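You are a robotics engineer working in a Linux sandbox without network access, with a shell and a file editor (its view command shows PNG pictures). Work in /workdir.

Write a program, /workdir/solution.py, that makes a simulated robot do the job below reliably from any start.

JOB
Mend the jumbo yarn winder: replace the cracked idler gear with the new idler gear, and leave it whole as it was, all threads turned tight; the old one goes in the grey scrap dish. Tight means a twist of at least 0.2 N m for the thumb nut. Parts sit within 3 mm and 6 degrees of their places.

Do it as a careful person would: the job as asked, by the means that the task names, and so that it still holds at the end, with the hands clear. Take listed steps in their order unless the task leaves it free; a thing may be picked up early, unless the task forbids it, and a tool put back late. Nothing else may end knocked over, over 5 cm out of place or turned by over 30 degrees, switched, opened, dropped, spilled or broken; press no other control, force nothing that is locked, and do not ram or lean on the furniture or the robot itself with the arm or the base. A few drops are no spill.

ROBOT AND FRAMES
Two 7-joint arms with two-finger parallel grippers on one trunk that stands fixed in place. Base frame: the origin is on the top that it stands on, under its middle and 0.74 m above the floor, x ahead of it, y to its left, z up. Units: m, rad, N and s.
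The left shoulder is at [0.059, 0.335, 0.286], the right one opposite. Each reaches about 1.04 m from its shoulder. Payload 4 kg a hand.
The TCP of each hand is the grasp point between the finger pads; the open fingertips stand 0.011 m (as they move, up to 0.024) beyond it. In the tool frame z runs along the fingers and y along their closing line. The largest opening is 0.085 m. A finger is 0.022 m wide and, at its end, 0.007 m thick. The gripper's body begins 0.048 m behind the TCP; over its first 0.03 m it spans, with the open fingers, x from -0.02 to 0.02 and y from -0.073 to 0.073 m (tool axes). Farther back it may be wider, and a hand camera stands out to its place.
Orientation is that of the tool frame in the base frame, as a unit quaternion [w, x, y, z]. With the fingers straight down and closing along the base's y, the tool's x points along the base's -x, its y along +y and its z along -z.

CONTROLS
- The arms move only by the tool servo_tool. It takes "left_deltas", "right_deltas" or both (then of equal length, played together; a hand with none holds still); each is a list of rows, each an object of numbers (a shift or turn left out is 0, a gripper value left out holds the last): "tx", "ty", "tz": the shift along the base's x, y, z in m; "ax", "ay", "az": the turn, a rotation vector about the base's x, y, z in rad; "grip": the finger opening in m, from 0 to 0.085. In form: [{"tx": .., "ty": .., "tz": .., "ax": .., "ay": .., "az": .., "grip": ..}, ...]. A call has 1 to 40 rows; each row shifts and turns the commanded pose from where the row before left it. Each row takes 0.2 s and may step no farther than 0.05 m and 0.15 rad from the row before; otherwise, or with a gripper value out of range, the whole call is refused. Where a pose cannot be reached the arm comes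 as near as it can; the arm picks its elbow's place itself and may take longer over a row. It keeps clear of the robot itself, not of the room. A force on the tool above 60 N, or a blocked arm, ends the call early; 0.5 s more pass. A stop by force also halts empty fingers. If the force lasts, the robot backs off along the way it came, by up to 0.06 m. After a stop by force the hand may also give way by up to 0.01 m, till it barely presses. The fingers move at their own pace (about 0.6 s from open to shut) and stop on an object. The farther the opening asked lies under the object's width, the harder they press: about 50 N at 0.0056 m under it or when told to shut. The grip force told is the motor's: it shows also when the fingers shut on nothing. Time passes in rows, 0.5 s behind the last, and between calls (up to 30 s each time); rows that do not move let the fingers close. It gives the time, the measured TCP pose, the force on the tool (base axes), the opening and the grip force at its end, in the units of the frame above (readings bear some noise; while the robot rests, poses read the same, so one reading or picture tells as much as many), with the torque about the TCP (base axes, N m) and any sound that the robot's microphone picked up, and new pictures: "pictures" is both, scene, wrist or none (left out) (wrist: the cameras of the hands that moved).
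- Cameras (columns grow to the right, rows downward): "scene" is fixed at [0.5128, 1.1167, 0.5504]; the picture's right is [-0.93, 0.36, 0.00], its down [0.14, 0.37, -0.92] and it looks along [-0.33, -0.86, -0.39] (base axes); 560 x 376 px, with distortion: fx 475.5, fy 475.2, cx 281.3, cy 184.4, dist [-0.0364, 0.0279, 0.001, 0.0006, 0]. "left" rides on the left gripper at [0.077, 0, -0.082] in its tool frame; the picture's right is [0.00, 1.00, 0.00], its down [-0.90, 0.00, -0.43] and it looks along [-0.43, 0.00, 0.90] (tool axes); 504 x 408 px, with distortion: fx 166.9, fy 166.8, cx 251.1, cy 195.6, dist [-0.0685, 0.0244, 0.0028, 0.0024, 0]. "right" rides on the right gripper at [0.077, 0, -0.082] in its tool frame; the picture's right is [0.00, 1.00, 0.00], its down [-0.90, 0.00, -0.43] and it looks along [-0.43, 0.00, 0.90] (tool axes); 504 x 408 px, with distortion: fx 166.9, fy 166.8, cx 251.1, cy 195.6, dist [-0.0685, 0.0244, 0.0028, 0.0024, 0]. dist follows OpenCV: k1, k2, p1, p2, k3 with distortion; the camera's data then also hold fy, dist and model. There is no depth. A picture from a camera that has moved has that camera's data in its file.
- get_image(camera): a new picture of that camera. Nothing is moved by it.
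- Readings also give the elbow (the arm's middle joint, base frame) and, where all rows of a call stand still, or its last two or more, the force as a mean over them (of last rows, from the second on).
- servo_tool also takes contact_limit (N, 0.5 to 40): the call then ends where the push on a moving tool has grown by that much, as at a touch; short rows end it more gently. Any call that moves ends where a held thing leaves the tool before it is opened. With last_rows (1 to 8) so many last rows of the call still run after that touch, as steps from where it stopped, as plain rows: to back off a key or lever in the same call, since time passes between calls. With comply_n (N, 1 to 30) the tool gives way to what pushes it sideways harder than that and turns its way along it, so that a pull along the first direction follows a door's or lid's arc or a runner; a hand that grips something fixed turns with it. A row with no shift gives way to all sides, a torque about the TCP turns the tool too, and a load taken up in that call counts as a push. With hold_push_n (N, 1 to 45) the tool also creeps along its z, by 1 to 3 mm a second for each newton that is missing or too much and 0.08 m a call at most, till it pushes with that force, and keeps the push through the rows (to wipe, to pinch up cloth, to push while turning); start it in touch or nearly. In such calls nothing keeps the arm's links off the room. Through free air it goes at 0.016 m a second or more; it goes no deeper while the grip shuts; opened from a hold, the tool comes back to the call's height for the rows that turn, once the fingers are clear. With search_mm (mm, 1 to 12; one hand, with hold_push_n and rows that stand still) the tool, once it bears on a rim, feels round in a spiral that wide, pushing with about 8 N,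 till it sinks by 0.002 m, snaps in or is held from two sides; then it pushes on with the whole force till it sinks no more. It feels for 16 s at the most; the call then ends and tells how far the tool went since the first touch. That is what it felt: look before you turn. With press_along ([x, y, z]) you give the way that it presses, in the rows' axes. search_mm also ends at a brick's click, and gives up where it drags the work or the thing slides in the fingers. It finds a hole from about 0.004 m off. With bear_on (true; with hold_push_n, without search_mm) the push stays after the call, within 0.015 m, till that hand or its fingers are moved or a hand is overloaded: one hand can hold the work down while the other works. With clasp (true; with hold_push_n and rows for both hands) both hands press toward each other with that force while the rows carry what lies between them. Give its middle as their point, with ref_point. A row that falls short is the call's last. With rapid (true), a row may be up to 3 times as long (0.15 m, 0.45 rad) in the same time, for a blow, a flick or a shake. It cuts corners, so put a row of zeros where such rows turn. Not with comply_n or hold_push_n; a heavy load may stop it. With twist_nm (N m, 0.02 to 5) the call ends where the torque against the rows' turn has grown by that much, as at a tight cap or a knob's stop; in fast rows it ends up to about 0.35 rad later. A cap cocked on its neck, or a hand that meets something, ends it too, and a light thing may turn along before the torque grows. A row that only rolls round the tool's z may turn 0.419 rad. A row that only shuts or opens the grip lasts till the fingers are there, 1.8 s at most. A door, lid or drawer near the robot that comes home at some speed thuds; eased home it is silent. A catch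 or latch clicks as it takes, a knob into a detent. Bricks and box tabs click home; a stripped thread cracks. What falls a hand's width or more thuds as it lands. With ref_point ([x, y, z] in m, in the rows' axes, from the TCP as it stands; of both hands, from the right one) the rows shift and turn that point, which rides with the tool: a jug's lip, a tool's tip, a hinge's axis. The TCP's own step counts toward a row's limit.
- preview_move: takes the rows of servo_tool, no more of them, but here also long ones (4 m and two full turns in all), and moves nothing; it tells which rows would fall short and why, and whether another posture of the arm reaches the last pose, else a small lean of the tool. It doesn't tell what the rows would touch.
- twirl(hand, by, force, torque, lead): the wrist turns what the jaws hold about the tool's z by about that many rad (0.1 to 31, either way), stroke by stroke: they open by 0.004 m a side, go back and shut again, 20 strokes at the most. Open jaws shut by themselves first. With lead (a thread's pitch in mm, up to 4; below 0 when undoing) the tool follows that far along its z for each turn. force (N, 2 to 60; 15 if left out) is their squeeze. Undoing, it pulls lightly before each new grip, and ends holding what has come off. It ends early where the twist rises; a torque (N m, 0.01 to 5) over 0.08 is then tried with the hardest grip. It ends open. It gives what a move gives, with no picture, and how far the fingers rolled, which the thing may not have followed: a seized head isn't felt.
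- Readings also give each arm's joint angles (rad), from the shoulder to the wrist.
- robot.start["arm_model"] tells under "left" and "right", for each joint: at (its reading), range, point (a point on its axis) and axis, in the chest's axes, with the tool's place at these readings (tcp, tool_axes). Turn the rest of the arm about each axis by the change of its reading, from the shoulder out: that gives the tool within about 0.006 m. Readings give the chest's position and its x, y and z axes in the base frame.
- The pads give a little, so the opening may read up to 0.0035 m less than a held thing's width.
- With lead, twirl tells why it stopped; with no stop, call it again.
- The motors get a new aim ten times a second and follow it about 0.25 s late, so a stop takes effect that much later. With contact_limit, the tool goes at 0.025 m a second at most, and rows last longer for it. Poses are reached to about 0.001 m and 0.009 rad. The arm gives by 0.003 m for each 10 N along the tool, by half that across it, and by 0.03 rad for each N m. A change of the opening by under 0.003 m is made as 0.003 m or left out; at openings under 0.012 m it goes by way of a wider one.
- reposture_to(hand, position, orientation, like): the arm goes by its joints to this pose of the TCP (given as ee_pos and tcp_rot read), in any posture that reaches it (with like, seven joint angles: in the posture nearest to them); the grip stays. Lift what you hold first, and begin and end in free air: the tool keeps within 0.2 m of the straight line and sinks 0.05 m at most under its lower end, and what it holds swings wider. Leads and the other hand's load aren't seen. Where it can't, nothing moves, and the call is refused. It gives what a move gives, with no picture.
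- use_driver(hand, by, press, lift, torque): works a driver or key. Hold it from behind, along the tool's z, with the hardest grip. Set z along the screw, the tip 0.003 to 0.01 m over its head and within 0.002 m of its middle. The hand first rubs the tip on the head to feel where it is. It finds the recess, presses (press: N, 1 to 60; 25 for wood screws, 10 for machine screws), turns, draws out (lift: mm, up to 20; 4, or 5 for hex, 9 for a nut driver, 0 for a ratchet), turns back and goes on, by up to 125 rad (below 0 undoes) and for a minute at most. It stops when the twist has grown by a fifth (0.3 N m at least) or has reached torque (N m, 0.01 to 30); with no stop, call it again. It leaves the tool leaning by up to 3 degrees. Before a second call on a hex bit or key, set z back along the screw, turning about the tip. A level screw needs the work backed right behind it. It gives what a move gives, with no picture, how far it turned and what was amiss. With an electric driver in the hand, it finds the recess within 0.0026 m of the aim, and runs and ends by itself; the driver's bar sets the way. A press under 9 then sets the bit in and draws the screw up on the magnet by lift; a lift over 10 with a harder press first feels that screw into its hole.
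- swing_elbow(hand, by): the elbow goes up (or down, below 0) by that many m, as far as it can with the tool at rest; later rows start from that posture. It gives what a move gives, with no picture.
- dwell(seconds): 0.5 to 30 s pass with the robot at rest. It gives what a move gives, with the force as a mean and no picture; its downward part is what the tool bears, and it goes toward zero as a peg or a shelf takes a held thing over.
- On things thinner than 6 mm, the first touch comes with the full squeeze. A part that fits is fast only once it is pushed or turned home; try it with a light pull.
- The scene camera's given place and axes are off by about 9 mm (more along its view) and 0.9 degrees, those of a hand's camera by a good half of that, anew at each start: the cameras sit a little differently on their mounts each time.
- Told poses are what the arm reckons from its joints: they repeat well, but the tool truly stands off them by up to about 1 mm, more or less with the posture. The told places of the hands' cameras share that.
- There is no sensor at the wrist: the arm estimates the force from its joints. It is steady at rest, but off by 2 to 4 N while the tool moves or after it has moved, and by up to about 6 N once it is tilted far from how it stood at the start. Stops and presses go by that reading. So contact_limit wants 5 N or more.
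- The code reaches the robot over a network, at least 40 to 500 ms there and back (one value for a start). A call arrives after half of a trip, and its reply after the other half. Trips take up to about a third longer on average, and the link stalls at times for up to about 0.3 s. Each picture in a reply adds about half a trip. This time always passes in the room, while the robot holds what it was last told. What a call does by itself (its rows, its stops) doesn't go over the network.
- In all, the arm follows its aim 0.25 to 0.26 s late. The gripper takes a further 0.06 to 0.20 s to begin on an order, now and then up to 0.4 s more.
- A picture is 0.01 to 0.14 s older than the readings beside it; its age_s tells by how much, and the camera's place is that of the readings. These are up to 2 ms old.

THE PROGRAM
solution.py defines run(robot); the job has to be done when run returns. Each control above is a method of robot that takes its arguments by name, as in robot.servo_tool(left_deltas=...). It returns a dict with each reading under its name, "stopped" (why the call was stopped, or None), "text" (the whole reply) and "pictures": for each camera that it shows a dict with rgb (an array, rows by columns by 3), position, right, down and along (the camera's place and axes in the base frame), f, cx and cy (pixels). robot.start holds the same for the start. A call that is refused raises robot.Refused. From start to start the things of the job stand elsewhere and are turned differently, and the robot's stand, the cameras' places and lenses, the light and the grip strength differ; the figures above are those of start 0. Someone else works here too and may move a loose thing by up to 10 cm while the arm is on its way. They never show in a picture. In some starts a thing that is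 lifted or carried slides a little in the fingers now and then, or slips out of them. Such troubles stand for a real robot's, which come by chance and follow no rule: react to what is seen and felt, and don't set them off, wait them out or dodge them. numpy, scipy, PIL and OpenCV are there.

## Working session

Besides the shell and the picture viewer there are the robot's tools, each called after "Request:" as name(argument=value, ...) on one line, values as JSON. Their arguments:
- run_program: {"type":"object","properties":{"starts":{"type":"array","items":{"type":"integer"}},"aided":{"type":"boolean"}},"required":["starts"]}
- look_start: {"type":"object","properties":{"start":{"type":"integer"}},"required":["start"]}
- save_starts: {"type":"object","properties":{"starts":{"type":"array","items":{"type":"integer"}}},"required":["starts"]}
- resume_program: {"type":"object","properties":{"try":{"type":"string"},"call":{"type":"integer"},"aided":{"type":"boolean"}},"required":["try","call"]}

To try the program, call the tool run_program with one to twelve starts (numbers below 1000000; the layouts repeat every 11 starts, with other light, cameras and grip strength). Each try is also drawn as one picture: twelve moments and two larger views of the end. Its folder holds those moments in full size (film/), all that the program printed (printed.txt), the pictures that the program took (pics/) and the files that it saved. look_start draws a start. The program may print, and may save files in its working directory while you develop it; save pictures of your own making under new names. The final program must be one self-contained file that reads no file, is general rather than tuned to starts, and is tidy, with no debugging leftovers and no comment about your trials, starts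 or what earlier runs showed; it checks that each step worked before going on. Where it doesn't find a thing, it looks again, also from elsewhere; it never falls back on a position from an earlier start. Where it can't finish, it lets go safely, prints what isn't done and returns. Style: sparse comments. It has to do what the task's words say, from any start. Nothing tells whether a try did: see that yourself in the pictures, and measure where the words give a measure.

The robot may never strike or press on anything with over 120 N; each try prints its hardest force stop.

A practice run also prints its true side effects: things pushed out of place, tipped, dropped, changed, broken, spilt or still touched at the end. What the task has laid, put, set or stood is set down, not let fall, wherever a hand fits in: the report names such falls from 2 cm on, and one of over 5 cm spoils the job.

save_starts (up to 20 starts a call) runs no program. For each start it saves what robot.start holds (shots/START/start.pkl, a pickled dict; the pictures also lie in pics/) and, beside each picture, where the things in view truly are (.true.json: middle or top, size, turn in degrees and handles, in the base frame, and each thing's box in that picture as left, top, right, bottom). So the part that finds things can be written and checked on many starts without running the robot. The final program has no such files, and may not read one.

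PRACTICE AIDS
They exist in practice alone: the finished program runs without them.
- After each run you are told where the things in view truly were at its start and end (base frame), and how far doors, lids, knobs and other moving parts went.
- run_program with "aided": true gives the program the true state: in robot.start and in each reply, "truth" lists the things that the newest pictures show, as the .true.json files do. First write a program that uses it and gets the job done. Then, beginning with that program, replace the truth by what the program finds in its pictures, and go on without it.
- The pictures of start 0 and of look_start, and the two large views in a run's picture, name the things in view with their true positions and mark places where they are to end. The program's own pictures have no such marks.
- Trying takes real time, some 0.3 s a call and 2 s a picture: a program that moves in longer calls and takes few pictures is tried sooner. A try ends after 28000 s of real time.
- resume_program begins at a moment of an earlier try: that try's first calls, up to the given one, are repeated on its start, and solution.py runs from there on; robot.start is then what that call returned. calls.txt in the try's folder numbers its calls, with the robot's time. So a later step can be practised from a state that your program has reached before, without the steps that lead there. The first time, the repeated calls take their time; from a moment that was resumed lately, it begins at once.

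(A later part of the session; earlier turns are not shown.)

```bash
cd /workdir; python3 dev/odd.py runs/025_start* | grep -v -E 'fit (cracked|thumb nut|winding head).*share 0.[4-9]' | cut -c1-220
```

```text
===== runs/025_start10
  15.6 c3 . repos 0 {'position': [0.3942, 0.2371, 0.3666], 'orientation': [0.0009999990000014174, 0.0, 0.9999990000015, -0.0009999990000015002], 'like': [0.2651234972549547, -0.0, 0.0, 1.613, 0.0, 1.6, 2.876471
  32.6 c11 fit scrap dish [v0,v1,v2,v3] (471.9 -190.8 0.0 y-0.1 t0.0) share 0.44
  32.6 c11 > hunt scrap dish [0.466  0.1876 0.    ] [[ 0.466  -0.1924  0.    ]
 226.9 c83 # OFF thumb nut held [0.2 0.2 2.8] tool [ 0.   0.3 -2.8] tilt 2 believed 0 v15
 233.3 c85 # OFF thumb nut held [ 2.4 -0.2  2.4] tool [ 2.3 -0.6 -2.4] tilt 1 believed 0 v16
 355.9 c135 # OFF thumb nut held [2.8 0.7 2.3] tool [ 2.8 -0.6 -2.3] tilt 3 believed 0 v19
 620.5 c248 twirl fingers rolled: 2.531 | strokes: 3 | stopped: the twist at the wrist r
 645.3 c273 # torque [(-0.08, -136.0), (0.11, -138.0), (0.23, None), (0.19, -141.0), (0.05, None), (0.23, -143.0), (0.17, None), (0.06, -144.0), (-0.11, None), (-0.05, -144.0)]
 776.8 c323 twirl fingers rolled: 2.601 | strokes: 3 | stopped: the twist at the wrist r
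===== runs/025_start12
  80.5 c29 . repos 0 {'position': [0.3271, -0.2128, 0.3603], 'orientation': [6.121222150886268e-17, 0.9777125947395112, 0.2099382872140055, -0.001999412259181005], 'like': [0.429698199669868, -0.0, 0.0, 1.759, 0
 351.6 c131 # OFF thumb nut held [ 0.3  1.  -8.6] tool [0.6 0.8 8.6] tilt 0 believed 0 v17
 355.8 c133 # OFF thumb nut held [ 0.6  2.3 -8.3] tool [2.3 0.5 8.3] tilt 0 believed 0 v18
 355.8 c133 fit thumb nut [v18] (449.4 -433.4 40.3 y-85.5 t0.2) share 0.37 TRUE d=[-0.6 -1.4  8.3] y49 t0
 355.8 c133 # slid
 417.8 c161 # OFF cracked gear held [-2.6  0.2 -3.7] tool [-0.7 -2.5  3.8] tilt 8 believed 9 v26
 450.8 c179 . servo 14  (358.2 -386.2 106.7 y-10.9 t1.8) w0.0 g32 F [0.1, 0.4, -0.7] Tz -0.06 stopped in row 7 (right hand): the held thing left the tool; the commanded pose is now the measured one
 450.8 c179 !! travel Dropped()
 450.8 c179 !! insert Dropped()
 450.8 c179 !! fit_gear Dropped()
 471.3 c187 > hunt new gear [ 0.3578 -0.3864  0.0653]
 497.9 c200 # OFF new gear held [-0.3  0.9 -5.1] tool [-0.7 -0.5  5.1] tilt 0 believed 0 v41
 497.9 c200 fit new gear [v41] (259.8 -429.6 71.0 y-47.1 t0.0) share 0.64 TRUE d=[ 1.  -1.9  5. ] y91 t0
 509.8 c203 RETRY 2 after (258.9 -428.9 68.1 y-41.5 t1.6)
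 509.8 c204 # OFF new gear held [ 0.2  0.8 -4.5] tool [-0.2 -0.7  4.5] tilt 6 believed 1 v42
 509.8 c204 fit new gear [v42] (258.7 -428.6 67.4 y-44.6 t0.6) share 0.82 TRUE d=[ 1.1 -2.   4.3] y94 t6
 515.8 c207 RETRY 3 after (257.2 -427.1 97.3 y-40.8 t1.9)
 515.8 c208 # OFF new gear held [-1.4  2.3 -3.9] tool [-2.4 -0.8  4. ] tilt 7 believed 0 v43
 515.8 c208 fit new gear [v43] (259.2 -428.1 66.9 y-44.3 t0.1) share 0.81 TRUE d=[ 1.5 -2.3  3.9] y94 t7
 521.9 c211 RETRY 4 after (257.1 -427.2 97.5 y-40.8 t1.9)
 521.9 c212 # OFF new gear held [-2.   2.5 -4.6] tool [-3.  -0.6  4.7] tilt 7 believed 0 v44
 521.9 c212 fit new gear [v44] (259.7 -429.2 66.6 y-43.8 t0.4) share 0.81 TRUE d=[ 2.  -2.5  4.5] y95 t7
 527.9 c215 RETRY 5 after (256.7 -426.7 97.8 y-40.4 t1.5)
 527.9 c216 fit new gear [v45] (257.9 -426.4 67.3 y-44.7 t0.7) share 0.80 TRUE d=[ 1.2 -1.8  4.3] y94 t9
 533.9 c219 RETRY 6 after (256.7 -426.3 98.7 y-40.5 t2.2)
 533.9 c220 # OFF new gear held [-1.7  2.3 -3.6] tool [-2.6 -0.7  3.7] tilt 9 believed 0 v46
 533.9 c220 fit new gear [v46] (260.4 -428.1 66.6 y-44.1 t0.2) share 0.79 TRUE d=[ 1.6 -2.3  3.5] y95 t9
 539.7 c223 RETRY 7 after (255.9 -426.7 98.7 y-40.1 t2.1)
 539.7 c224 fit new gear [v47] (257.4 -429.8 66.3 y-43.8 t0.2) share 0.82 TRUE d=[ 1.7 -2.1  3.3] y95 t9
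 545.7 c227 RETRY 8 after (255.8 -427.2 98.2 y-33.5 t1.9)
 545.7 c228 fit new gear [v48] (258.9 -429.0 66.2 y-37.1 t0.1) share 0.83 TRUE d=[ 1.1 -2.2  4.1] y101 t10
 551.6 c231 !! insert Slid()
 551.6 c231 !! fit_gear Slid()
 555.4 c233 fit new gear [v49] (429.6 -344.7 40.4 y-39.4 t0.3) share 0.83 TRUE d=[ 1.  -1.9  3.4] y99 t9
 649.0 c278 # OFF thumb nut  [ 29.6 -47.    0. ] tool [24.8 49.7 -0. ] tilt 0 believed 0 v61
 649.0 c278 fit thumb nut [v61] (343.1 -344.9 -0.0 y-174.3 t0.0) share 0.14 TRUE d=[-26.9  46.1  -0. ] y58 t0
 649.0 c278 < confirm False
 788.9 c326 twirl fingers rolled: 2.443 | strokes: 4 | stopped: the twist at the wrist r
 816.9 c351 # torque [(-0.28, 124.0), (-0.45, 124.0), (-0.35, None), (0.02, 122.0), (0.02, None), (-0.08, 120.0), (0.1, None), (0.06, 119.0), (0.02, None), (-0.04, 119.0)]
 835.3 c361 . servo 27  (447.6 -434.6 117.0 y-16.2 t0.4) w0.0 g31 F [1.4, -0.5, -0.2] Tz -0.12 stopped in row 4 (right hand): the held thing left the tool; the commanded pose is now the measured one
 835.3 c361 !! travel Dropped()
 835.3 c361 !! start_thread Dropped()
 835.3 c361 !! screw_on Dropped()
 855.7 c369 > hunt thumb nut [ 0.4478 -0.4349  0.0895]
 865.8 c373 # OFF thumb nut  [1.1 1.9 0. ] tool [ 1.1 -1.9 -0. ] tilt 180 believed 0 v72
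 872.0 c377 # OFF thumb nut held [-3.   0.7 -0.5] tool [-3.  -0.7  0.4] tilt 180 believed 0 v73
 879.8 c380 # OFF thumb nut held [ 4.4 -4.  -0.5] tool [-5.9  0.9  0.5] tilt 180 believed 0 v74
1007.1 c419 twirl fingers rolled: 5.637 | strokes: 4 | stopped: the twist at the wrist r
1011.3 c422 # OFF thumb nut  [0.3 0.6 0. ] tool [-0.5 -0.5 -0. ] tilt 180 believed 0 v75
1066.3 c446 fit new gear [v81,v82,v83,v84] (258.7 -428.5 21.4 y-44.0 t0.1) share 0.43 TRUE d=[-1.1 -0.7  1.3] y67 t0
===== runs/025_start13
  26.2 c9 fit new gear [v0,v1,v2,v3] (331.4 291.6 -0.0 y19.7 t0.0) share 0.74 TRUE d=[-0.3  4.7  0.9] y-119 t0
  26.2 c9 fit scrap dish [v0,v1,v2,v3] (202.9 271.5 -0.0 y83.1 t0.0) share 0.77 TRUE d=[ 0.9  7.5 -0. ] y173 t0
  36.4 c11 # OFF scrap dish  [-0.9 -7.5  0. ] tool [-2.2  7.2 -0. ] tilt 0 believed 0 v4
  60.2 c22 # OFF winding head held [-0.1 -1.  -2.5] tool [0.7 0.7 2.5] tilt 1 believed 0 v8
  92.2 c36 . repos 0 {'position': [0.2306, 0.5623, 0.3602], 'orientation': [-0.0009997975614885488, 0.6158752978769917, 0.7878404784530351, 0.001999595122977246], 'like': [-0.9188666733474233, 0.0, 0.0, 1.765, -
 218.6 c89 < confirm False
 387.7 c160 # OFF cracked gear held [-2.5 -0.8 -1.3] tool [0.8 2.5 1.3] tilt 0 believed 0 v25
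 396.1 c164 < confirm False
 596.6 c251 twirl fingers rolled: 2.618 | strokes: 3 | stopped: the twist at the wrist r
 619.4 c276 # torque [(0.05, 9.0), (0.22, 9.0), (0.31, None), (0.53, 7.0), (0.32, None), (0.35, 6.0), (0.37, None), (-0.04, 6.0), (0.23, None), (0.12, 6.0)]
 639.9 c287 # OFF thumb nut held [-1.9 -1.1  1.3] tool [ 2.2 -0.2 -1.3] tilt 0 believed 0 v46
 748.8 c326 twirl fingers rolled: 2.81 | strokes: 3 | stopped: the twist at the wrist ro
 801.0 c353 . repos 0 {'position': [0.2257, 0.4992, 0.3605], 'orientation': [0.0009997990605810937, 0.6638665762259206, 0.7478496973147418, 0.0009997990605812059], 'like': [-0.7729742202076475, -0.0, -0.0, 1.827,
===== runs/025_start14
  79.7 c29 # OFF scrap dish  [ 0.4 -6.6 -0. ] tool [ 2.5 -6.1  0. ] tilt 0 believed 0 v10
 403.5 c156 # OFF cracked gear held [-1.9 -0.2 -1.8] tool [0.2 1.8 1.8] tilt 0 believed 0 v25
 413.6 c159 # OFF cracked gear held [-1.4  1.1 -2.3] tool [-0.6  1.7  2.3] tilt 0 believed 0 v26
 413.6 c160 < confirm False
 417.5 c162 # OFF cracked gear held [-1.6  1.6 -2.2] tool [-0.9  2.   2.2] tilt 0 believed 0 v28
 449.1 c177 # OFF new gear held [ 1.1 -1.4 -3.4] tool [ 1.8 -0.2  3.4] tilt 0 believed 0 v34
 449.1 c177 fit new gear [v34] (352.8 -29.6 2.4 y120.9 t0.4) share 0.79 TRUE d=[-0.3 -0.4  3.4] y66 t0
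 455.8 c180 fit new gear [v35] (470.0 187.1 72.0 y90.3 t0.2) share 0.70 TRUE d=[-0.  -0.6  2.9] y35 t0
 649.2 c247 twirl fingers rolled: 3.264 | strokes: 4 | stopped: the twist at the wrist r
 677.5 c272 # torque [(0.17, -128.0), (0.2, -129.0), (0.17, None), (0.12, -130.0), (0.27, None), (0.08, -130.0), (-0.02, None), (0.05, -131.0), (0.07, None), (0.18, -131.0)]
 818.1 c322 twirl fingers rolled: 2.723 | strokes: 3 | stopped: the twist at the wrist r
===== runs/025_start17
 427.2 c162 # OFF cracked gear held [-2.2  0.8 -1. ] tool [-0.3  2.1  1.5] tilt 13 believed 13 v27
 456.4 c176 fit new gear [v32] (306.7 286.5 1.3 y-179.0 t0.3) share 0.81 TRUE d=[ 0.3 -0.5  2.3] y43 t0
 648.7 c246 twirl fingers rolled: 2.496 | strokes: 3 | stopped: the twist at the wrist r
 676.9 c271 # torque [(0.06, 54.0), (0.09, 54.0), (0.28, None), (0.41, 53.0), (0.34, None), (0.12, 53.0), (0.46, None), (0.4, 53.0), (0.5, None), (0.45, 52.0)]
 815.7 c321 twirl fingers rolled: 2.566 | strokes: 3 | stopped: the twist at the wrist r
 875.6 c348 . repos 0 {'position': [0.2252, 0.4989, 0.3605], 'orientation': [-0.0019995921248052804, 0.6638645854354481, 0.747847454677282, 0.0019995921248055666], 'like': [-0.7758972616323733, -0.0, -0.0, 1.829,
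===== runs/025_start18
 604.9 c244 twirl fingers rolled: 2.531 | strokes: 4 | stopped: the twist at the wrist r
 629.0 c269 # torque [(-0.07, -119.0), (-0.07, -120.0), (0.22, None), (0.32, -123.0), (0.12, None), (0.21, -124.0), (0.2, None), (-0.02, -125.0), (0.17, None), (-0.26, -125.0)]
 761.1 c319 twirl fingers rolled: 2.601 | strokes: 3 | stopped: the twist at the wrist r
===== runs/025_start8
  69.6 c29 # OFF scrap dish  [ 1.  -7.3 -0. ] tool [ 7.3 -0.2  0. ] tilt 0 believed 0 v10
 373.0 c161 < confirm False
 594.4 c262 twirl fingers rolled: 2.496 | strokes: 3 | stopped: the twist at the wrist r
 615.6 c287 # torque [(-0.16, 54.0), (-0.02, 54.0), (-0.13, None), (-0.24, 53.0), (-0.13, None), (-0.06, 53.0), (0.06, None), (0.11, 53.0), (0.01, None), (-0.02, 52.0)]
 752.5 c337 twirl fingers rolled: 5.62 | strokes: 4 | stopped: the twist at the wrist ro
 803.7 c364 . repos 0 {'position': [0.224, 0.4996, 0.3601], 'orientation': [-1.6081226496766364e-16, 0.6633075143158518, 0.7483469392281403, 0.0], 'like': [-0.780028286611587, -0.0, -0.0, 1.829, -0.0, 1.618, -0.9
===== runs/025_start9
  25.9 c9 fit new gear [v0,v1,v2,v3] (290.1 292.3 -0.0 y3.1 t0.0) share 0.95 TRUE d=[-0.5  2.3  0.9] y-136 t0
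 321.0 c131 . servo 21  (229.8 724.3 69.0 y100.3 t0.2) w0.0 g31 F [0.3, -0.3, 0.5] Tz 0.08 stopped in row 21 (left hand): the held thing left the tool; the commanded pose is now the measured one
 321.0 c131 !! travel Dropped()
 321.0 c131 !! park Dropped()
 321.0 c131 !! unscrew Dropped()
 339.1 c139 > hunt thumb nut [0.2299 0.7244 0.0406]
 593.0 c249 twirl fingers rolled: 2.74 | strokes: 3 | stopped: the twist at the wrist ro
 614.3 c274 # torque [(-0.09, 9.0), (0.08, 8.0), (0.03, None), (0.23, 7.0), (0.25, None), (0.08, 7.0), (-0.08, None), (-0.2, 7.0), (0.02, None), (0.2, 6.0)]
 741.5 c324 twirl fingers rolled: 2.688 | strokes: 3 | stopped: the twist at the wrist r
 764.6 c337 . servo 14  (69.2 626.6 183.1 y-50.9 t0.3) w0.0 g31 F [-1.2, -1.3, -0.9] Tz 0.0 stopped in row 4 (left hand): the held thing left the tool; the commanded pose is now the measured one
 764.6 c337 !! travel Dropped()
 764.6 c337 !! insert Dropped()
 764.6 c337 !! fit_head Dropped()
 779.7 c345 > hunt winding head [0.0783 0.615  0.0959]
 785.4 c347 fit winding head [v56] (-7.1 711.4 0.0 y45.2 t0.0) share 0.36 TRUE d=[  9.6 -15.9  22.5] y-100 t99
 789.8 c349 fit winding head [v57] (233.0 635.7 -0.0 y-96.7 t0.0) share 0.24 TRUE d=[248.9 -93.3  22.5] y-100 t99
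 796.5 c351 fit winding head [v58] (-6.6 713.9 -0.0 y-16.0 t0.0) share 0.34 TRUE d=[ 10.4 -14.4  22.5] y-100 t99
 810.9 c355 # OFF winding head  [ -8.6  22.8 -22.5] tool [ -4.1 -24.1  22.5] tilt 99 believed 0 v60
 820.2 c359 fit winding head [v62] (-2.9 701.2 0.0 y84.6 t0.0) share 0.29 TRUE d=[ 13.2 -25.8  22.5] y-100 t99
 820.2 c359 > hunt winding head [-0.0075  0.7041  0.    ]
 825.0 c361 fit winding head [v63] (181.3 640.6 0.0 y115.2 t0.0) share 0.30 TRUE d=[196.9 -86.5  22.5] y-100 t99
 833.2 c363 fit winding head [v64] (0.7 724.0 0.0 y-50.6 t0.0) share 0.38 TRUE d=[17.3 -4.8 22.5] y-100 t99
 833.2 c363 !! hunt Failed('the winding head was not found')
 833.2 c363 !! confirm Failed('the winding head was not found')
 833.2 c363 !! pick Failed('the winding head was not found')
 833.2 c363 !! fetch Failed('the winding head was not found')
 833.2 c363 !! fit_head Failed('the winding head was not found')
 833.2 c363 !! persist Failed('the winding head was not found')
```

```bash
cd /workdir && wc -l src/*.py dev/*.py && cat dev/build.sh && cat src/a_geom.py src/b_models.py
```

```text
  166 src/a_geom.py
   74 src/b_models.py
  184 src/c_vision.py
  207 src/d_arm.py
  587 src/e_job.py
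  164 dev/base.py
   27 dev/exp1.py
   15 dev/exp2.py
   24 dev/geo.py
   46 dev/geofit.py
  100 dev/hooks.py
   34 dev/kin.py
   40 dev/models0.py
   16 dev/mont.py
   21 dev/odd.py
   17 dev/qplot.py
   78 dev/refit.py
   15 dev/truth.py
   43 dev/vz.py
 1858 total
#!/bin/bash
cd /workdir; cat src/[a-z]_*.py > solution.py
[ "$1" = clean ] || cat dev/hooks.py >> solution.py
[ -f "$1" ] && cat "$1" >> solution.py
python3 -m py_compile solution.py; rm -rf __pycache__
"""Replace the cracked idler gear of the jumbo yarn winder."""
from contextlib import suppress

import cv2
import numpy as np
from scipy.spatial import ConvexHull
from scipy.spatial.transform import Rotation

UP = np.array([0.0, 0.0, 1.0])


class Failed(Exception):
    pass


class Dropped(Exception):
    pass


class Slid(Exception):
    pass


# ---------------------------------------------------------------- poses

def pose(shift=(0, 0, 0), turn=(0, 0, 0)):
    T = np.eye(4)
    T[:3, :3] = Rotation.from_rotvec(turn).as_matrix()
    T[:3, 3] = shift
    return T


def flat(x=0.0, y=0.0, z=0.0, yaw=0.0):
    return pose((x, y, z), (0, 0, yaw))


def apply(T, points):
    return np.asarray(points, float) @ T[:3, :3].T + T[:3, 3]


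def rotvec(T):
    return Rotation.from_matrix(T[:3, :3]).as_rotvec()


def yaw_of(T):
    return np.arctan2(T[1, 0], T[0, 0])


def tilt_of(T):
    return np.arccos(np.clip(T[2, 2], -1, 1))


def apart(A, B):
    return norm(A[:3, 3] - B[:3, 3])


def wrap(angle, period=2 * np.pi):
    return (angle + period / 2) % period - period / 2


def heading(angle):
    return np.array([np.cos(angle), np.sin(angle), 0.0])


def unit(v):
    return v / np.maximum(np.linalg.norm(v, axis=-1, keepdims=True), 1e-12)


inv, norm = np.linalg.inv, np.linalg.norm


# ---------------------------------------------------------------- shapes

def drum(radius, z0, z1, x=0.0, y=0.0, top=None, sides=24):
    a = np.arange(sides) * 2 * np.pi / sides
    return np.array([(x + r * np.cos(t), y + r * np.sin(t), z)
                     for r, z in ((radius, z0), (top or radius, z1)) for t in a])


def slab(x0, x1, y0, y1, z0, z1, corner=0.0):
    return np.vstack([drum(corner, z0, z1, x, y, sides=16)
                      for x in (x0 + corner, x1 - corner) for y in (y0 + corner, y1 - corner)])


def cog(count, root, tip, z0, z1, paint, flank=(0.0021, 0.0019, 0.0008)):
    edge = zip((root - 0.001, (root + tip) / 2, tip), flank)
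    tooth = np.array([(r, s * w, z) for r, w in edge for s in (-1, 1) for z in (z0, z1)])
    teeth = [apply(flat(yaw=2 * np.pi * k / count), tooth) for k in range(count)]
    return [(solid, paint) for solid in teeth + [drum(root, z0, z1, sides=2 * count)]]


class Shape:
    """A rigid thing as a union of convex, painted solids."""

    def __init__(self, solids):
        self.solids = solids
        self.paints = np.array([paint for _, paint in solids])
        self.corners = np.vstack([points for points, _ in solids])
        planes, ends, sides, owner = [], [], [], []
        for k, (points, _) in enumerate(solids):
            hull = ConvexHull(points)
            planes.append(np.unique(hull.equations.round(7), axis=0))
            for j in range(3):
                other = hull.neighbors[:, j]
                sharp = (other > np.arange(len(other))) & (norm(hull.equations - hull.equations[other], axis=1) > 1e-6)
                ends.append(points[np.delete(hull.simplices, j, 1)][sharp])
                sides.append(np.stack([hull.equations, hull.equations[other]], 1)[sharp])
                owner += [k] * sharp.sum()
        self.first = np.cumsum([0] + [len(p) for p in planes[:-1]])
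        self.planes, self.ends, self.sides = np.vstack(planes), np.vstack(ends), np.vstack(sides)
        self.owner = np.array(owner)

    def cloud(self):
        """Points spread over the solids, close enough to test them against a map of heights."""
        middles = np.array([points.mean(0) for points, _ in self.solids])[self.owner]
        rims = np.linspace(self.ends[:, 0], self.ends[:, 1], 8)
        points = np.vstack([*rims, *((rims + middles) / 2)])
        return points[np.unique((points / 0.006).round(), axis=0, return_index=True)[1]]

    def crossings(self, eye, points, margin):
        """Per ray and solid: whether it is hit, and the share of the way to the point at which it is entered."""
        height = self.planes @ np.r_[eye, 1] - margin
        rate = (points - eye) @ self.planes[:, :3].T
        share = -height / np.where(np.abs(rate) < 1e-12, 1e-12, rate)
        enter = np.maximum.reduceat(np.where(rate < -1e-12, share, 0), self.first, 1)
        leave = np.minimum.reduceat(np.where(rate < -1e-12, np.inf, share), self.first, 1)
        return enter < leave, enter

    def silhouette(self, eye, spacing):
        """Points on the rims of the solids as seen from eye, with their outward ways and solids."""
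        facing = self.sides @ np.r_[eye, 1] > 0
        rim = np.flatnonzero(facing[:, 0] != facing[:, 1])
        a, b = self.ends[rim, 0], self.ends[rim, 1]
        out = np.cross(unit(a - eye), b - a)
        run = np.r_[0, np.cumsum(norm(out, axis=1))]
        at = np.arange(spacing / 2, run[-1], spacing)
        k = np.searchsorted(run, at) - 1
        out = unit(out) * np.sign((out * self.sides[rim, :, :3].sum(1)).sum(1))[:, None]
        share = (at - run[k]) / (run[k + 1] - run[k])
        return a[k] + share[:, None] * (b - a)[k], out[k], self.owner[rim[k]]


class Thing:
    """A shape at the pose T. It looks the same after 1 / folds of a turn."""

    def __init__(self, name, shape, T=None, folds=1):
        self.name, self.shape, self.T, self.folds = name, shape, T, folds
        self.paint = shape.paints[0]
        self.radius = norm(shape.corners[:, :2], axis=1).max()
        self.height = shape.corners[:, 2].max()
        self.seated = False

    def at(self, T):
        return Thing(self.name, self.shape, T, self.folds)


class Part(Thing):
    """A thing to be handled.

    The TCP takes it at grasp (in its own frame), the jaws closing along its y on width. It is free of the winder once
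    it is rise above its seat."""

    def __init__(self, name, shape, seat, folds, grasp, width, rise):
        super().__init__(name, shape, folds=folds)
        self.seat, self.grasp, self.width, self.rise = seat, grasp, width, rise
        self.cloud = shape.cloud()


# ---------------------------------------------------------------- the winder, about its idler pin, x toward the spindle

# Mean and spread of log(red / green), log(blue / green) and log(green), with the table as the reference.
PAINTS = {name: np.float32(tone) for name, tone in {
    'table': ((-0.12, -0.28, 4.9), (0.05, 0.055, 0.6)),
    'green': ((-0.65, -0.55, 4.6), (0.22, 0.2, 0.6)),
    'white': ((0.03, -0.12, 5.4), (0.04, 0.08, 0.3)),
    'grey': ((0.07, -0.06, 4.8), (0.045, 0.05, 0.4)),
    'wood': ((0.24, -0.5, 5.15), (0.08, 0.15, 0.35)),
    'brown': ((0.45, -0.35, 4.25), (0.14, 0.12, 0.4)),
    'brass': ((0.35, -1.1, 4.3), (0.18, 0.35, 0.5)),
    'yellow': ((0.15, -1.1, 5.0), (0.08, 0.3, 0.4)),
    'dark': ((0.1, -0.12, 3.9), (0.1, 0.12, 0.45)),
}.items()}
MOUNT_SLACK = np.array([0.004] * 3 + [0.008] * 3)

STUDS = (-0.05, 0.05)
BASE = [(slab(-0.1816, 0.148, -0.0747, 0.0747, 0.0015, 0.0176, 0.02), 'wood')]
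FRAME = Shape(BASE + [(drum(0.0054, 0.0176, 0.0202, x, y, sides=12), 'dark')
                      for x in (-0.165, 0.1082) for y in (-0.058, 0.058)]
              + [(drum(0.0093, 0.0176, 0.05, 0, y), 'wood') for y in STUDS]
              + [(drum(0.003, 0.05, 0.068, 0, y, sides=8), 'plain') for y in STUDS]
              + [(drum(0.0103, 0.0176, 0.0205), 'dark'), (drum(0.004, 0.02, 0.059, sides=8), 'plain'),
                 (drum(0.004, 0.018, 0.155, 0.13, 0.05, top=0.008, sides=8), 'plain')])
CRANK = Shape(cog(30, 0.0546, 0.063, 0.022, 0.034, 'white')
              + [(drum(0.0075, 0.0446, 0.0584), 'dark'), (drum(0.011, 0.035, 0.087, -0.042, sides=8), 'plain')])
SPINDLE = Shape(cog(10, 0.015, 0.0232, 0.022, 0.034, 'white')
                + [(drum(0.01, 0.035, 0.063, top=0.008), 'plain'),
                   (slab(-0.005, 0.005, -0.005, 0.005, 0.063, 0.079), 'plain')])
OLD_GEAR, NEW_GEAR = (Shape(cog(13, 0.021, 0.0291, 0.0014, 0.012, paint) + [(drum(0.0114, 0.01, 0.0285), paint)])
                      for paint in ('yellow', 'green'))
BRIDGE = Shape([(slab(-0.0147, 0.0147, -0.0638, 0.0638, 0.0003, 0.0102, 0.006), 'brown'),
                (slab(0, 0.0632, -0.0147, 0.0147, 0.0003, 0.0102, 0.006), 'brown')])
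NUT = Shape([(drum(0.0129, 0.007, 0.016), 'brass'), (drum(0.008, 0, 0.007), 'brass')])
CONE = pose((0.0007, 0, 0.0324), (0, 0.2, 0))
HEAD = Shape([(drum(0.0217, 0.0005, 0.03), 'wood'), (apply(CONE, drum(0.0468, 0, 0.0035, sides=40)), 'wood'),
              (apply(CONE, drum(0.0183, 0.0035, 0.0893, top=0.0132)), 'wood')])
DISH_FLOOR, DISH_BLOCK = 0.003, slab(-0.055, 0.055, -0.055, 0.055, 0, 0.022, 0.012)
DISH_WALLS = slab(0.052, 0.055, -0.044, 0.044, 0, 0.022), DISH_BLOCK[(DISH_BLOCK[:, :2] > 0.042).all(1)]
DISH = Shape([(DISH_BLOCK * (1, 1, DISH_FLOOR / 0.022), 'grey')]
             + [(apply(flat(yaw=k * np.pi / 2), wall), 'grey') for wall in DISH_WALLS for k in range(4)])

CRANK_SEAT, SPINDLE_SEAT = flat(-0.0866), flat(0.0466, yaw=np.pi / 10)
GEAR_SEAT, BRIDGE_SEAT, HEAD_SEAT = flat(z=0.021), flat(z=0.05), SPINDLE_SEAT @ flat(z=0.063)
NUT_SEATS = [flat(0, y, 0.06) for y in STUDS]


def joined(*placed):
    return Shape([(apply(T, points), paint) for shape, T in placed for points, paint in shape.solids])


SKETCH = joined((Shape(BASE), flat()), (Shape([(drum(0.059, 0.021, 0.035), 'white')]), CRANK_SEAT),
                (BRIDGE, BRIDGE_SEAT), (HEAD, HEAD_SEAT))


def fingertip(opening):
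    return np.interp(opening, (0.018, 0.04, 0.06, 0.085), (0.0244, 0.0226, 0.0191, 0.0109))


def gripper(opening):
    tip, y = fingertip(opening), opening / 2
    finger = np.vstack([slab(-0.0115, 0.0115, y, y + 0.008, tip - 0.001, tip),
                        slab(-0.0115, 0.0115, y, y + 0.015, tip - 0.038, tip - 0.018)])
    link = np.vstack([slab(-0.015, 0.015, y, y + 0.022, tip - 0.05, tip - 0.036),
                      slab(-0.021, 0.021, 0.012, 0.073, -0.09, -0.055)])
    body = np.vstack([slab(-0.02, 0.02, -0.04, 0.04, -0.06, -0.048), drum(0.04, -0.12, -0.08, sides=12)])
    return Shape([(points * (1, side, 1), 'dark') for points in (finger, link) for side in (1, -1)] + [(body, 'dark')])


def hand_cloud(opening):
    camera = slab(0.055, 0.108, -0.022, 0.022, -0.12, -0.068)
    return Shape(gripper(opening).solids + [(camera, 'dark'), (drum(0.06, -0.3, -0.13, sides=12), 'white')]).cloud()
```

```bash
cd /workdir && cat src/c_vision.py
```

```text
# ---------------------------------------------------------------- pictures

def sample(image, uv, how=cv2.INTER_LINEAR):
    uv = np.asarray(uv, np.float32)
    rows = uv.reshape(-1, uv.shape[-2], 2)
    return cv2.remap(image, rows, None, how).reshape(uv.shape[:-1] + image.shape[2:])


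class View:
    """A picture with its camera; mount is the shared correction of where that camera sits."""

    def __init__(self, picture, mount, blockers=()):
        axes = np.stack([picture['right'], picture['down'], picture['along']], 1)
        self.told = pose(picture['position'], Rotation.from_matrix(axes).as_rotvec())
        self.mount, self.blockers = mount, list(blockers)
        self.focal = np.array([picture['f'], picture['fy']])
        self.centre = np.array([picture['cx'], picture['cy']])
        self.dist = picture['dist']
        rgb = cv2.GaussianBlur(picture['rgb'].astype(np.float32), (0, 0), 0.7)
        self.size = np.array(rgb.shape[1::-1])
        r, g, b = cv2.split(rgb)
        light = (r + g + b) / 3
        bands = cv2.merge([light, 2 * (r - g), 1.5 * (b - g)])
        level = cv2.GaussianBlur(light, (0, 0), 3)[..., None] + 40
        self.slopes = [cv2.Scharr(bands, -1, dx, 1 - dx) / 32 / level for dx in (1, 0)]
        log = np.log(rgb + 4)
        tone = np.dstack([log[..., 0] - log[..., 1], log[..., 2] - log[..., 1], log[..., 1]])
        green = (np.abs(tone[..., :2] - PAINTS['table'][0][:2]) < 0.13).all(-1)
        if green.sum() > 1000:
            tone += np.float32(PAINTS['table'][0] - np.median(tone[green], 0))
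        odds = {name: np.exp(-0.5 * (((tone - mean) / spread) ** 2).sum(-1)) / np.sqrt(np.prod(spread))
                for name, (mean, spread) in PAINTS.items()}
        total = sum(odds.values()) + 0.1
        self.paint = {name: np.float32(o / total) for name, o in odds.items()}

    def camera(self, nudge=np.zeros(6)):
        return self.told @ pose(*np.split(self.mount + nudge, 2))

    def project(self, points, camera=None):
        p = apply(inv(self.camera() if camera is None else camera), points)
        x, y = np.moveaxis(np.clip(p[..., :2] / np.maximum(p[..., 2:], 1e-3), -9, 9), -1, 0)
        k1, k2, p1, p2, k3 = self.dist
        r = x * x + y * y
        gain = 1 + r * (k1 + r * (k2 + r * k3))
        return np.stack([x * gain + 2 * p1 * x * y + p2 * (r + 2 * x * x),
                         y * gain + p1 * (r + 2 * y * y) + 2 * p2 * x * y], -1) * self.focal + self.centre

    def sees(self, points, others=(), margin=0.001):
        eye, uv = self.camera()[:3, 3], self.project(points)
        clear = ((uv > 4) & (uv < self.size - 5)).all(-1)
        for thing in self.blockers + list(others):
            back = inv(thing.T)
            hit, enter = thing.shape.crossings(apply(back, eye), apply(back, points[clear]), margin)
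            clear[clear] = ~(hit & (enter < 1)).any(1)
        return clear

    def outline(self, shape, T, others=(), spacing=2.5):
        """The rim points of a shape that should show as edges: points (its frame), normals (picture), paints."""
        eye = self.camera()[:3, 3]
        pixel = norm(T[:3, 3] - eye) / self.focal[0]
        points, out, owner = shape.silhouette(apply(inv(T), eye), spacing * pixel)
        world, paints = apply(T, points), shape.paints[owner]
        keep = self.sees(world) & (paints != 'plain')
        for other, place in [(shape, T)] + [(t.shape, t.T) for t in others]:
            back, k = inv(place), np.flatnonzero(keep)
            hit, enter = other.crossings(apply(back, eye), apply(back, world[k]), 0.0008)
            hides = (1 - enter) * norm(world[k] - eye, axis=1)[:, None] > 0.002
            if place is T:
                hides |= shape.paints == paints[k, None]
                hides[np.arange(len(k)), owner[k]] = False
            keep[k] = ~(hit & hides).any(1)
        points, out, world = points[keep], out[keep] @ T[:3, :3].T, world[keep]
        uv = self.project(world)
        along = unit(self.project(world + 1e-4 * np.cross(out, unit(world - eye))) - uv)
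        normal = along[:, ::-1] * (1, -1)
        normal *= np.sign(((self.project(world + 1e-4 * out) - uv) * normal).sum(1))[:, None]
        return points, normal, paints[keep]

    def edges(self, uv, normal, paints, gap=2.0):
        """At uv (..., n, 2): the slope across each rim, and how far its paint lies inside and not outside."""
        slope = sum(sample(s, uv, cv2.INTER_CUBIC) * normal[:, k, None] for k, s in enumerate(self.slopes))
        step = np.zeros(uv.shape[:-1])
        for name in set(paints):
            k = paints == name
            inside, outside = (sample(self.paint[name], uv[..., k, :] + s * normal[k]) for s in (-gap, gap))
            step[..., k] = inside - outside
        return norm(slope, axis=-1), step

    def match(self, thing, others, reach):
        points, normal, paints = self.outline(thing.shape, thing.T, others)
        if len(points) < 5:
            return None
        uv = self.project(apply(thing.T, points))
        offsets = np.arange(-reach - 0.5, reach + 0.6, 0.5)
        slope, step = self.edges(uv + offsets[:, None, None] * normal, normal, paints)
        peak = (slope[1:-1] >= slope[:-2]) & (slope[1:-1] > slope[2:])
        worth = (slope / (slope + 0.04) * (0.3 + 0.7 * np.maximum(step, 0)))[1:-1] * peak
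        best = (worth * np.exp(-0.5 * (offsets[1:-1, None] / reach) ** 2)).argmax(0)
        k = np.arange(len(points))
        a, b, c = (slope[best + j, k] for j in range(3))
        offset = offsets[best + 1] + 0.25 * np.clip((a - c) / np.minimum(a - 2 * b + c, -1e-9), -1, 1)
        return points, uv + offset[:, None] * normal, normal, worth[best, k]


def fit(things, views, slack, others=(), reaches=(4, 3, 2, 1.5), frame=None, calibrate=False):
    """Move things as one (and the camera's mount) till their rims lie on edges; gives the share of rim that does.

    slack is how far they are expected to be off, along and about the axes of frame."""
    frame = things[0].T if frame is None else frame
    local = [inv(frame) @ thing.T for thing in things]
    slack = np.r_[slack, MOUNT_SLACK * calibrate]
    free, x, share = np.flatnonzero(slack), np.zeros(12), 0.0
    mount = views[0].mount

    def misses(x):
        T = frame @ pose(x[:3], x[3:6])
        return np.concatenate([((view.project(apply(T @ own, points), view.camera(x[6:])) - edge) * normal).sum(1)
                               for view, own, points, edge, normal, _ in found])

    for reach in reaches:
        found = [(view, own, *match) for view in views for thing, own in zip(things, local)
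                 if (match := view.match(thing, [t for t in (*things, *others) if t is not thing], reach))]
        if not found:
            return 0.0
        worth = np.concatenate([match[-1] for match in found])
        slopes = np.stack([(misses(x + 1e-5 * np.eye(12)[k]) - misses(x)) / 1e-5 for k in free], 1)
        for scale in (1.0, 0.6, 0.4, 0.3):
            miss = misses(x)
            weight = worth / (1 + (miss / (scale * reach)) ** 2) ** 2
            prior = (x + np.r_[np.zeros(6), mount])[free] / slack[free] ** 2
            x[free] -= np.linalg.solve(slopes.T * weight @ slopes + np.diag(slack[free] ** -2),
                                       slopes.T @ (weight * miss) + prior)
        share = np.mean(np.minimum(worth / 0.3, 1) * (np.abs(misses(x)) < 1))
        for thing, own in zip(things, local):
            thing.T = frame @ pose(x[:3], x[3:6]) @ own
        mount += x[6:]
        x[6:] = 0
    return share


def cells(x0, x1, y0, y1, pitch):
    return np.stack(np.meshgrid(np.arange(x0, x1, pitch), np.arange(y0, y1, pitch), [0.0], indexing='ij'), -1)[:, :, 0]


def painted(views, paint, points, others=()):
    """Per view and point: how much the picture shows that paint there, or nan where it doesn't show the point."""
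    line = points.reshape(-1, 3)
    maps = [np.where(view.sees(line, others).reshape(points.shape[:2]),
                     sample(view.paint[paint], view.project(points)), np.nan) for view in views]
    return np.array(maps)


def patches(views, paint, radius, height, centre, span, others=(), count=4):
    """The places where most of a patch of that paint and size is seen."""
    pitch = max(radius / 5, 0.004)
    grid = cells(centre[0] - span, centre[0] + span, centre[1] - span, centre[1] + span, pitch)
    maps = painted(views, paint, grid + height * UP, others)
    mean = np.nansum(maps, 0) / (np.isfinite(maps).sum(0) + 0.5)
    worth = cv2.GaussianBlur(mean, (0, 0), 0.6 * radius / pitch) - cv2.GaussianBlur(mean, (0, 0), 1.5 * radius / pitch)
    peaks = (worth >= cv2.dilate(worth, np.ones((7, 7)))) & (worth > 0.02)
    return grid[peaks][np.argsort(-worth[peaks])[:count]]


def search(shape, views, guesses, others=(), span=0.012, gap=2.0):
    """The best of the guessed poses, each shifted about on the table, and how well its rims match."""
    shifts = cells(-span, span * 1.01, -span, span * 1.01, span / 4).reshape(-1, 1, 3)
    best = 0.0, None
    for T in guesses:
        total, count = np.zeros(len(shifts)), 10.0
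        for view in views:
            points, normal, paints = view.outline(shape, T, others, spacing=1.5 * gap)
            if len(points) > 4:
                slope, step = view.edges(view.project(apply(T, points) + shifts), normal, paints, gap)
                total += (0.7 * step + 0.3 * slope / (slope + 0.04)).sum(1)
                count += len(points)
        if total.max() / count > best[0]:
            best = total.max() / count, pose(shifts[total.argmax(), 0]) @ T
    return best


def turns(spot, folds, step, rest=np.eye(4)):
    return [flat(*spot, yaw) @ rest for yaw in np.arange(0, 2 * np.pi / folds - 1e-6, step)]
```

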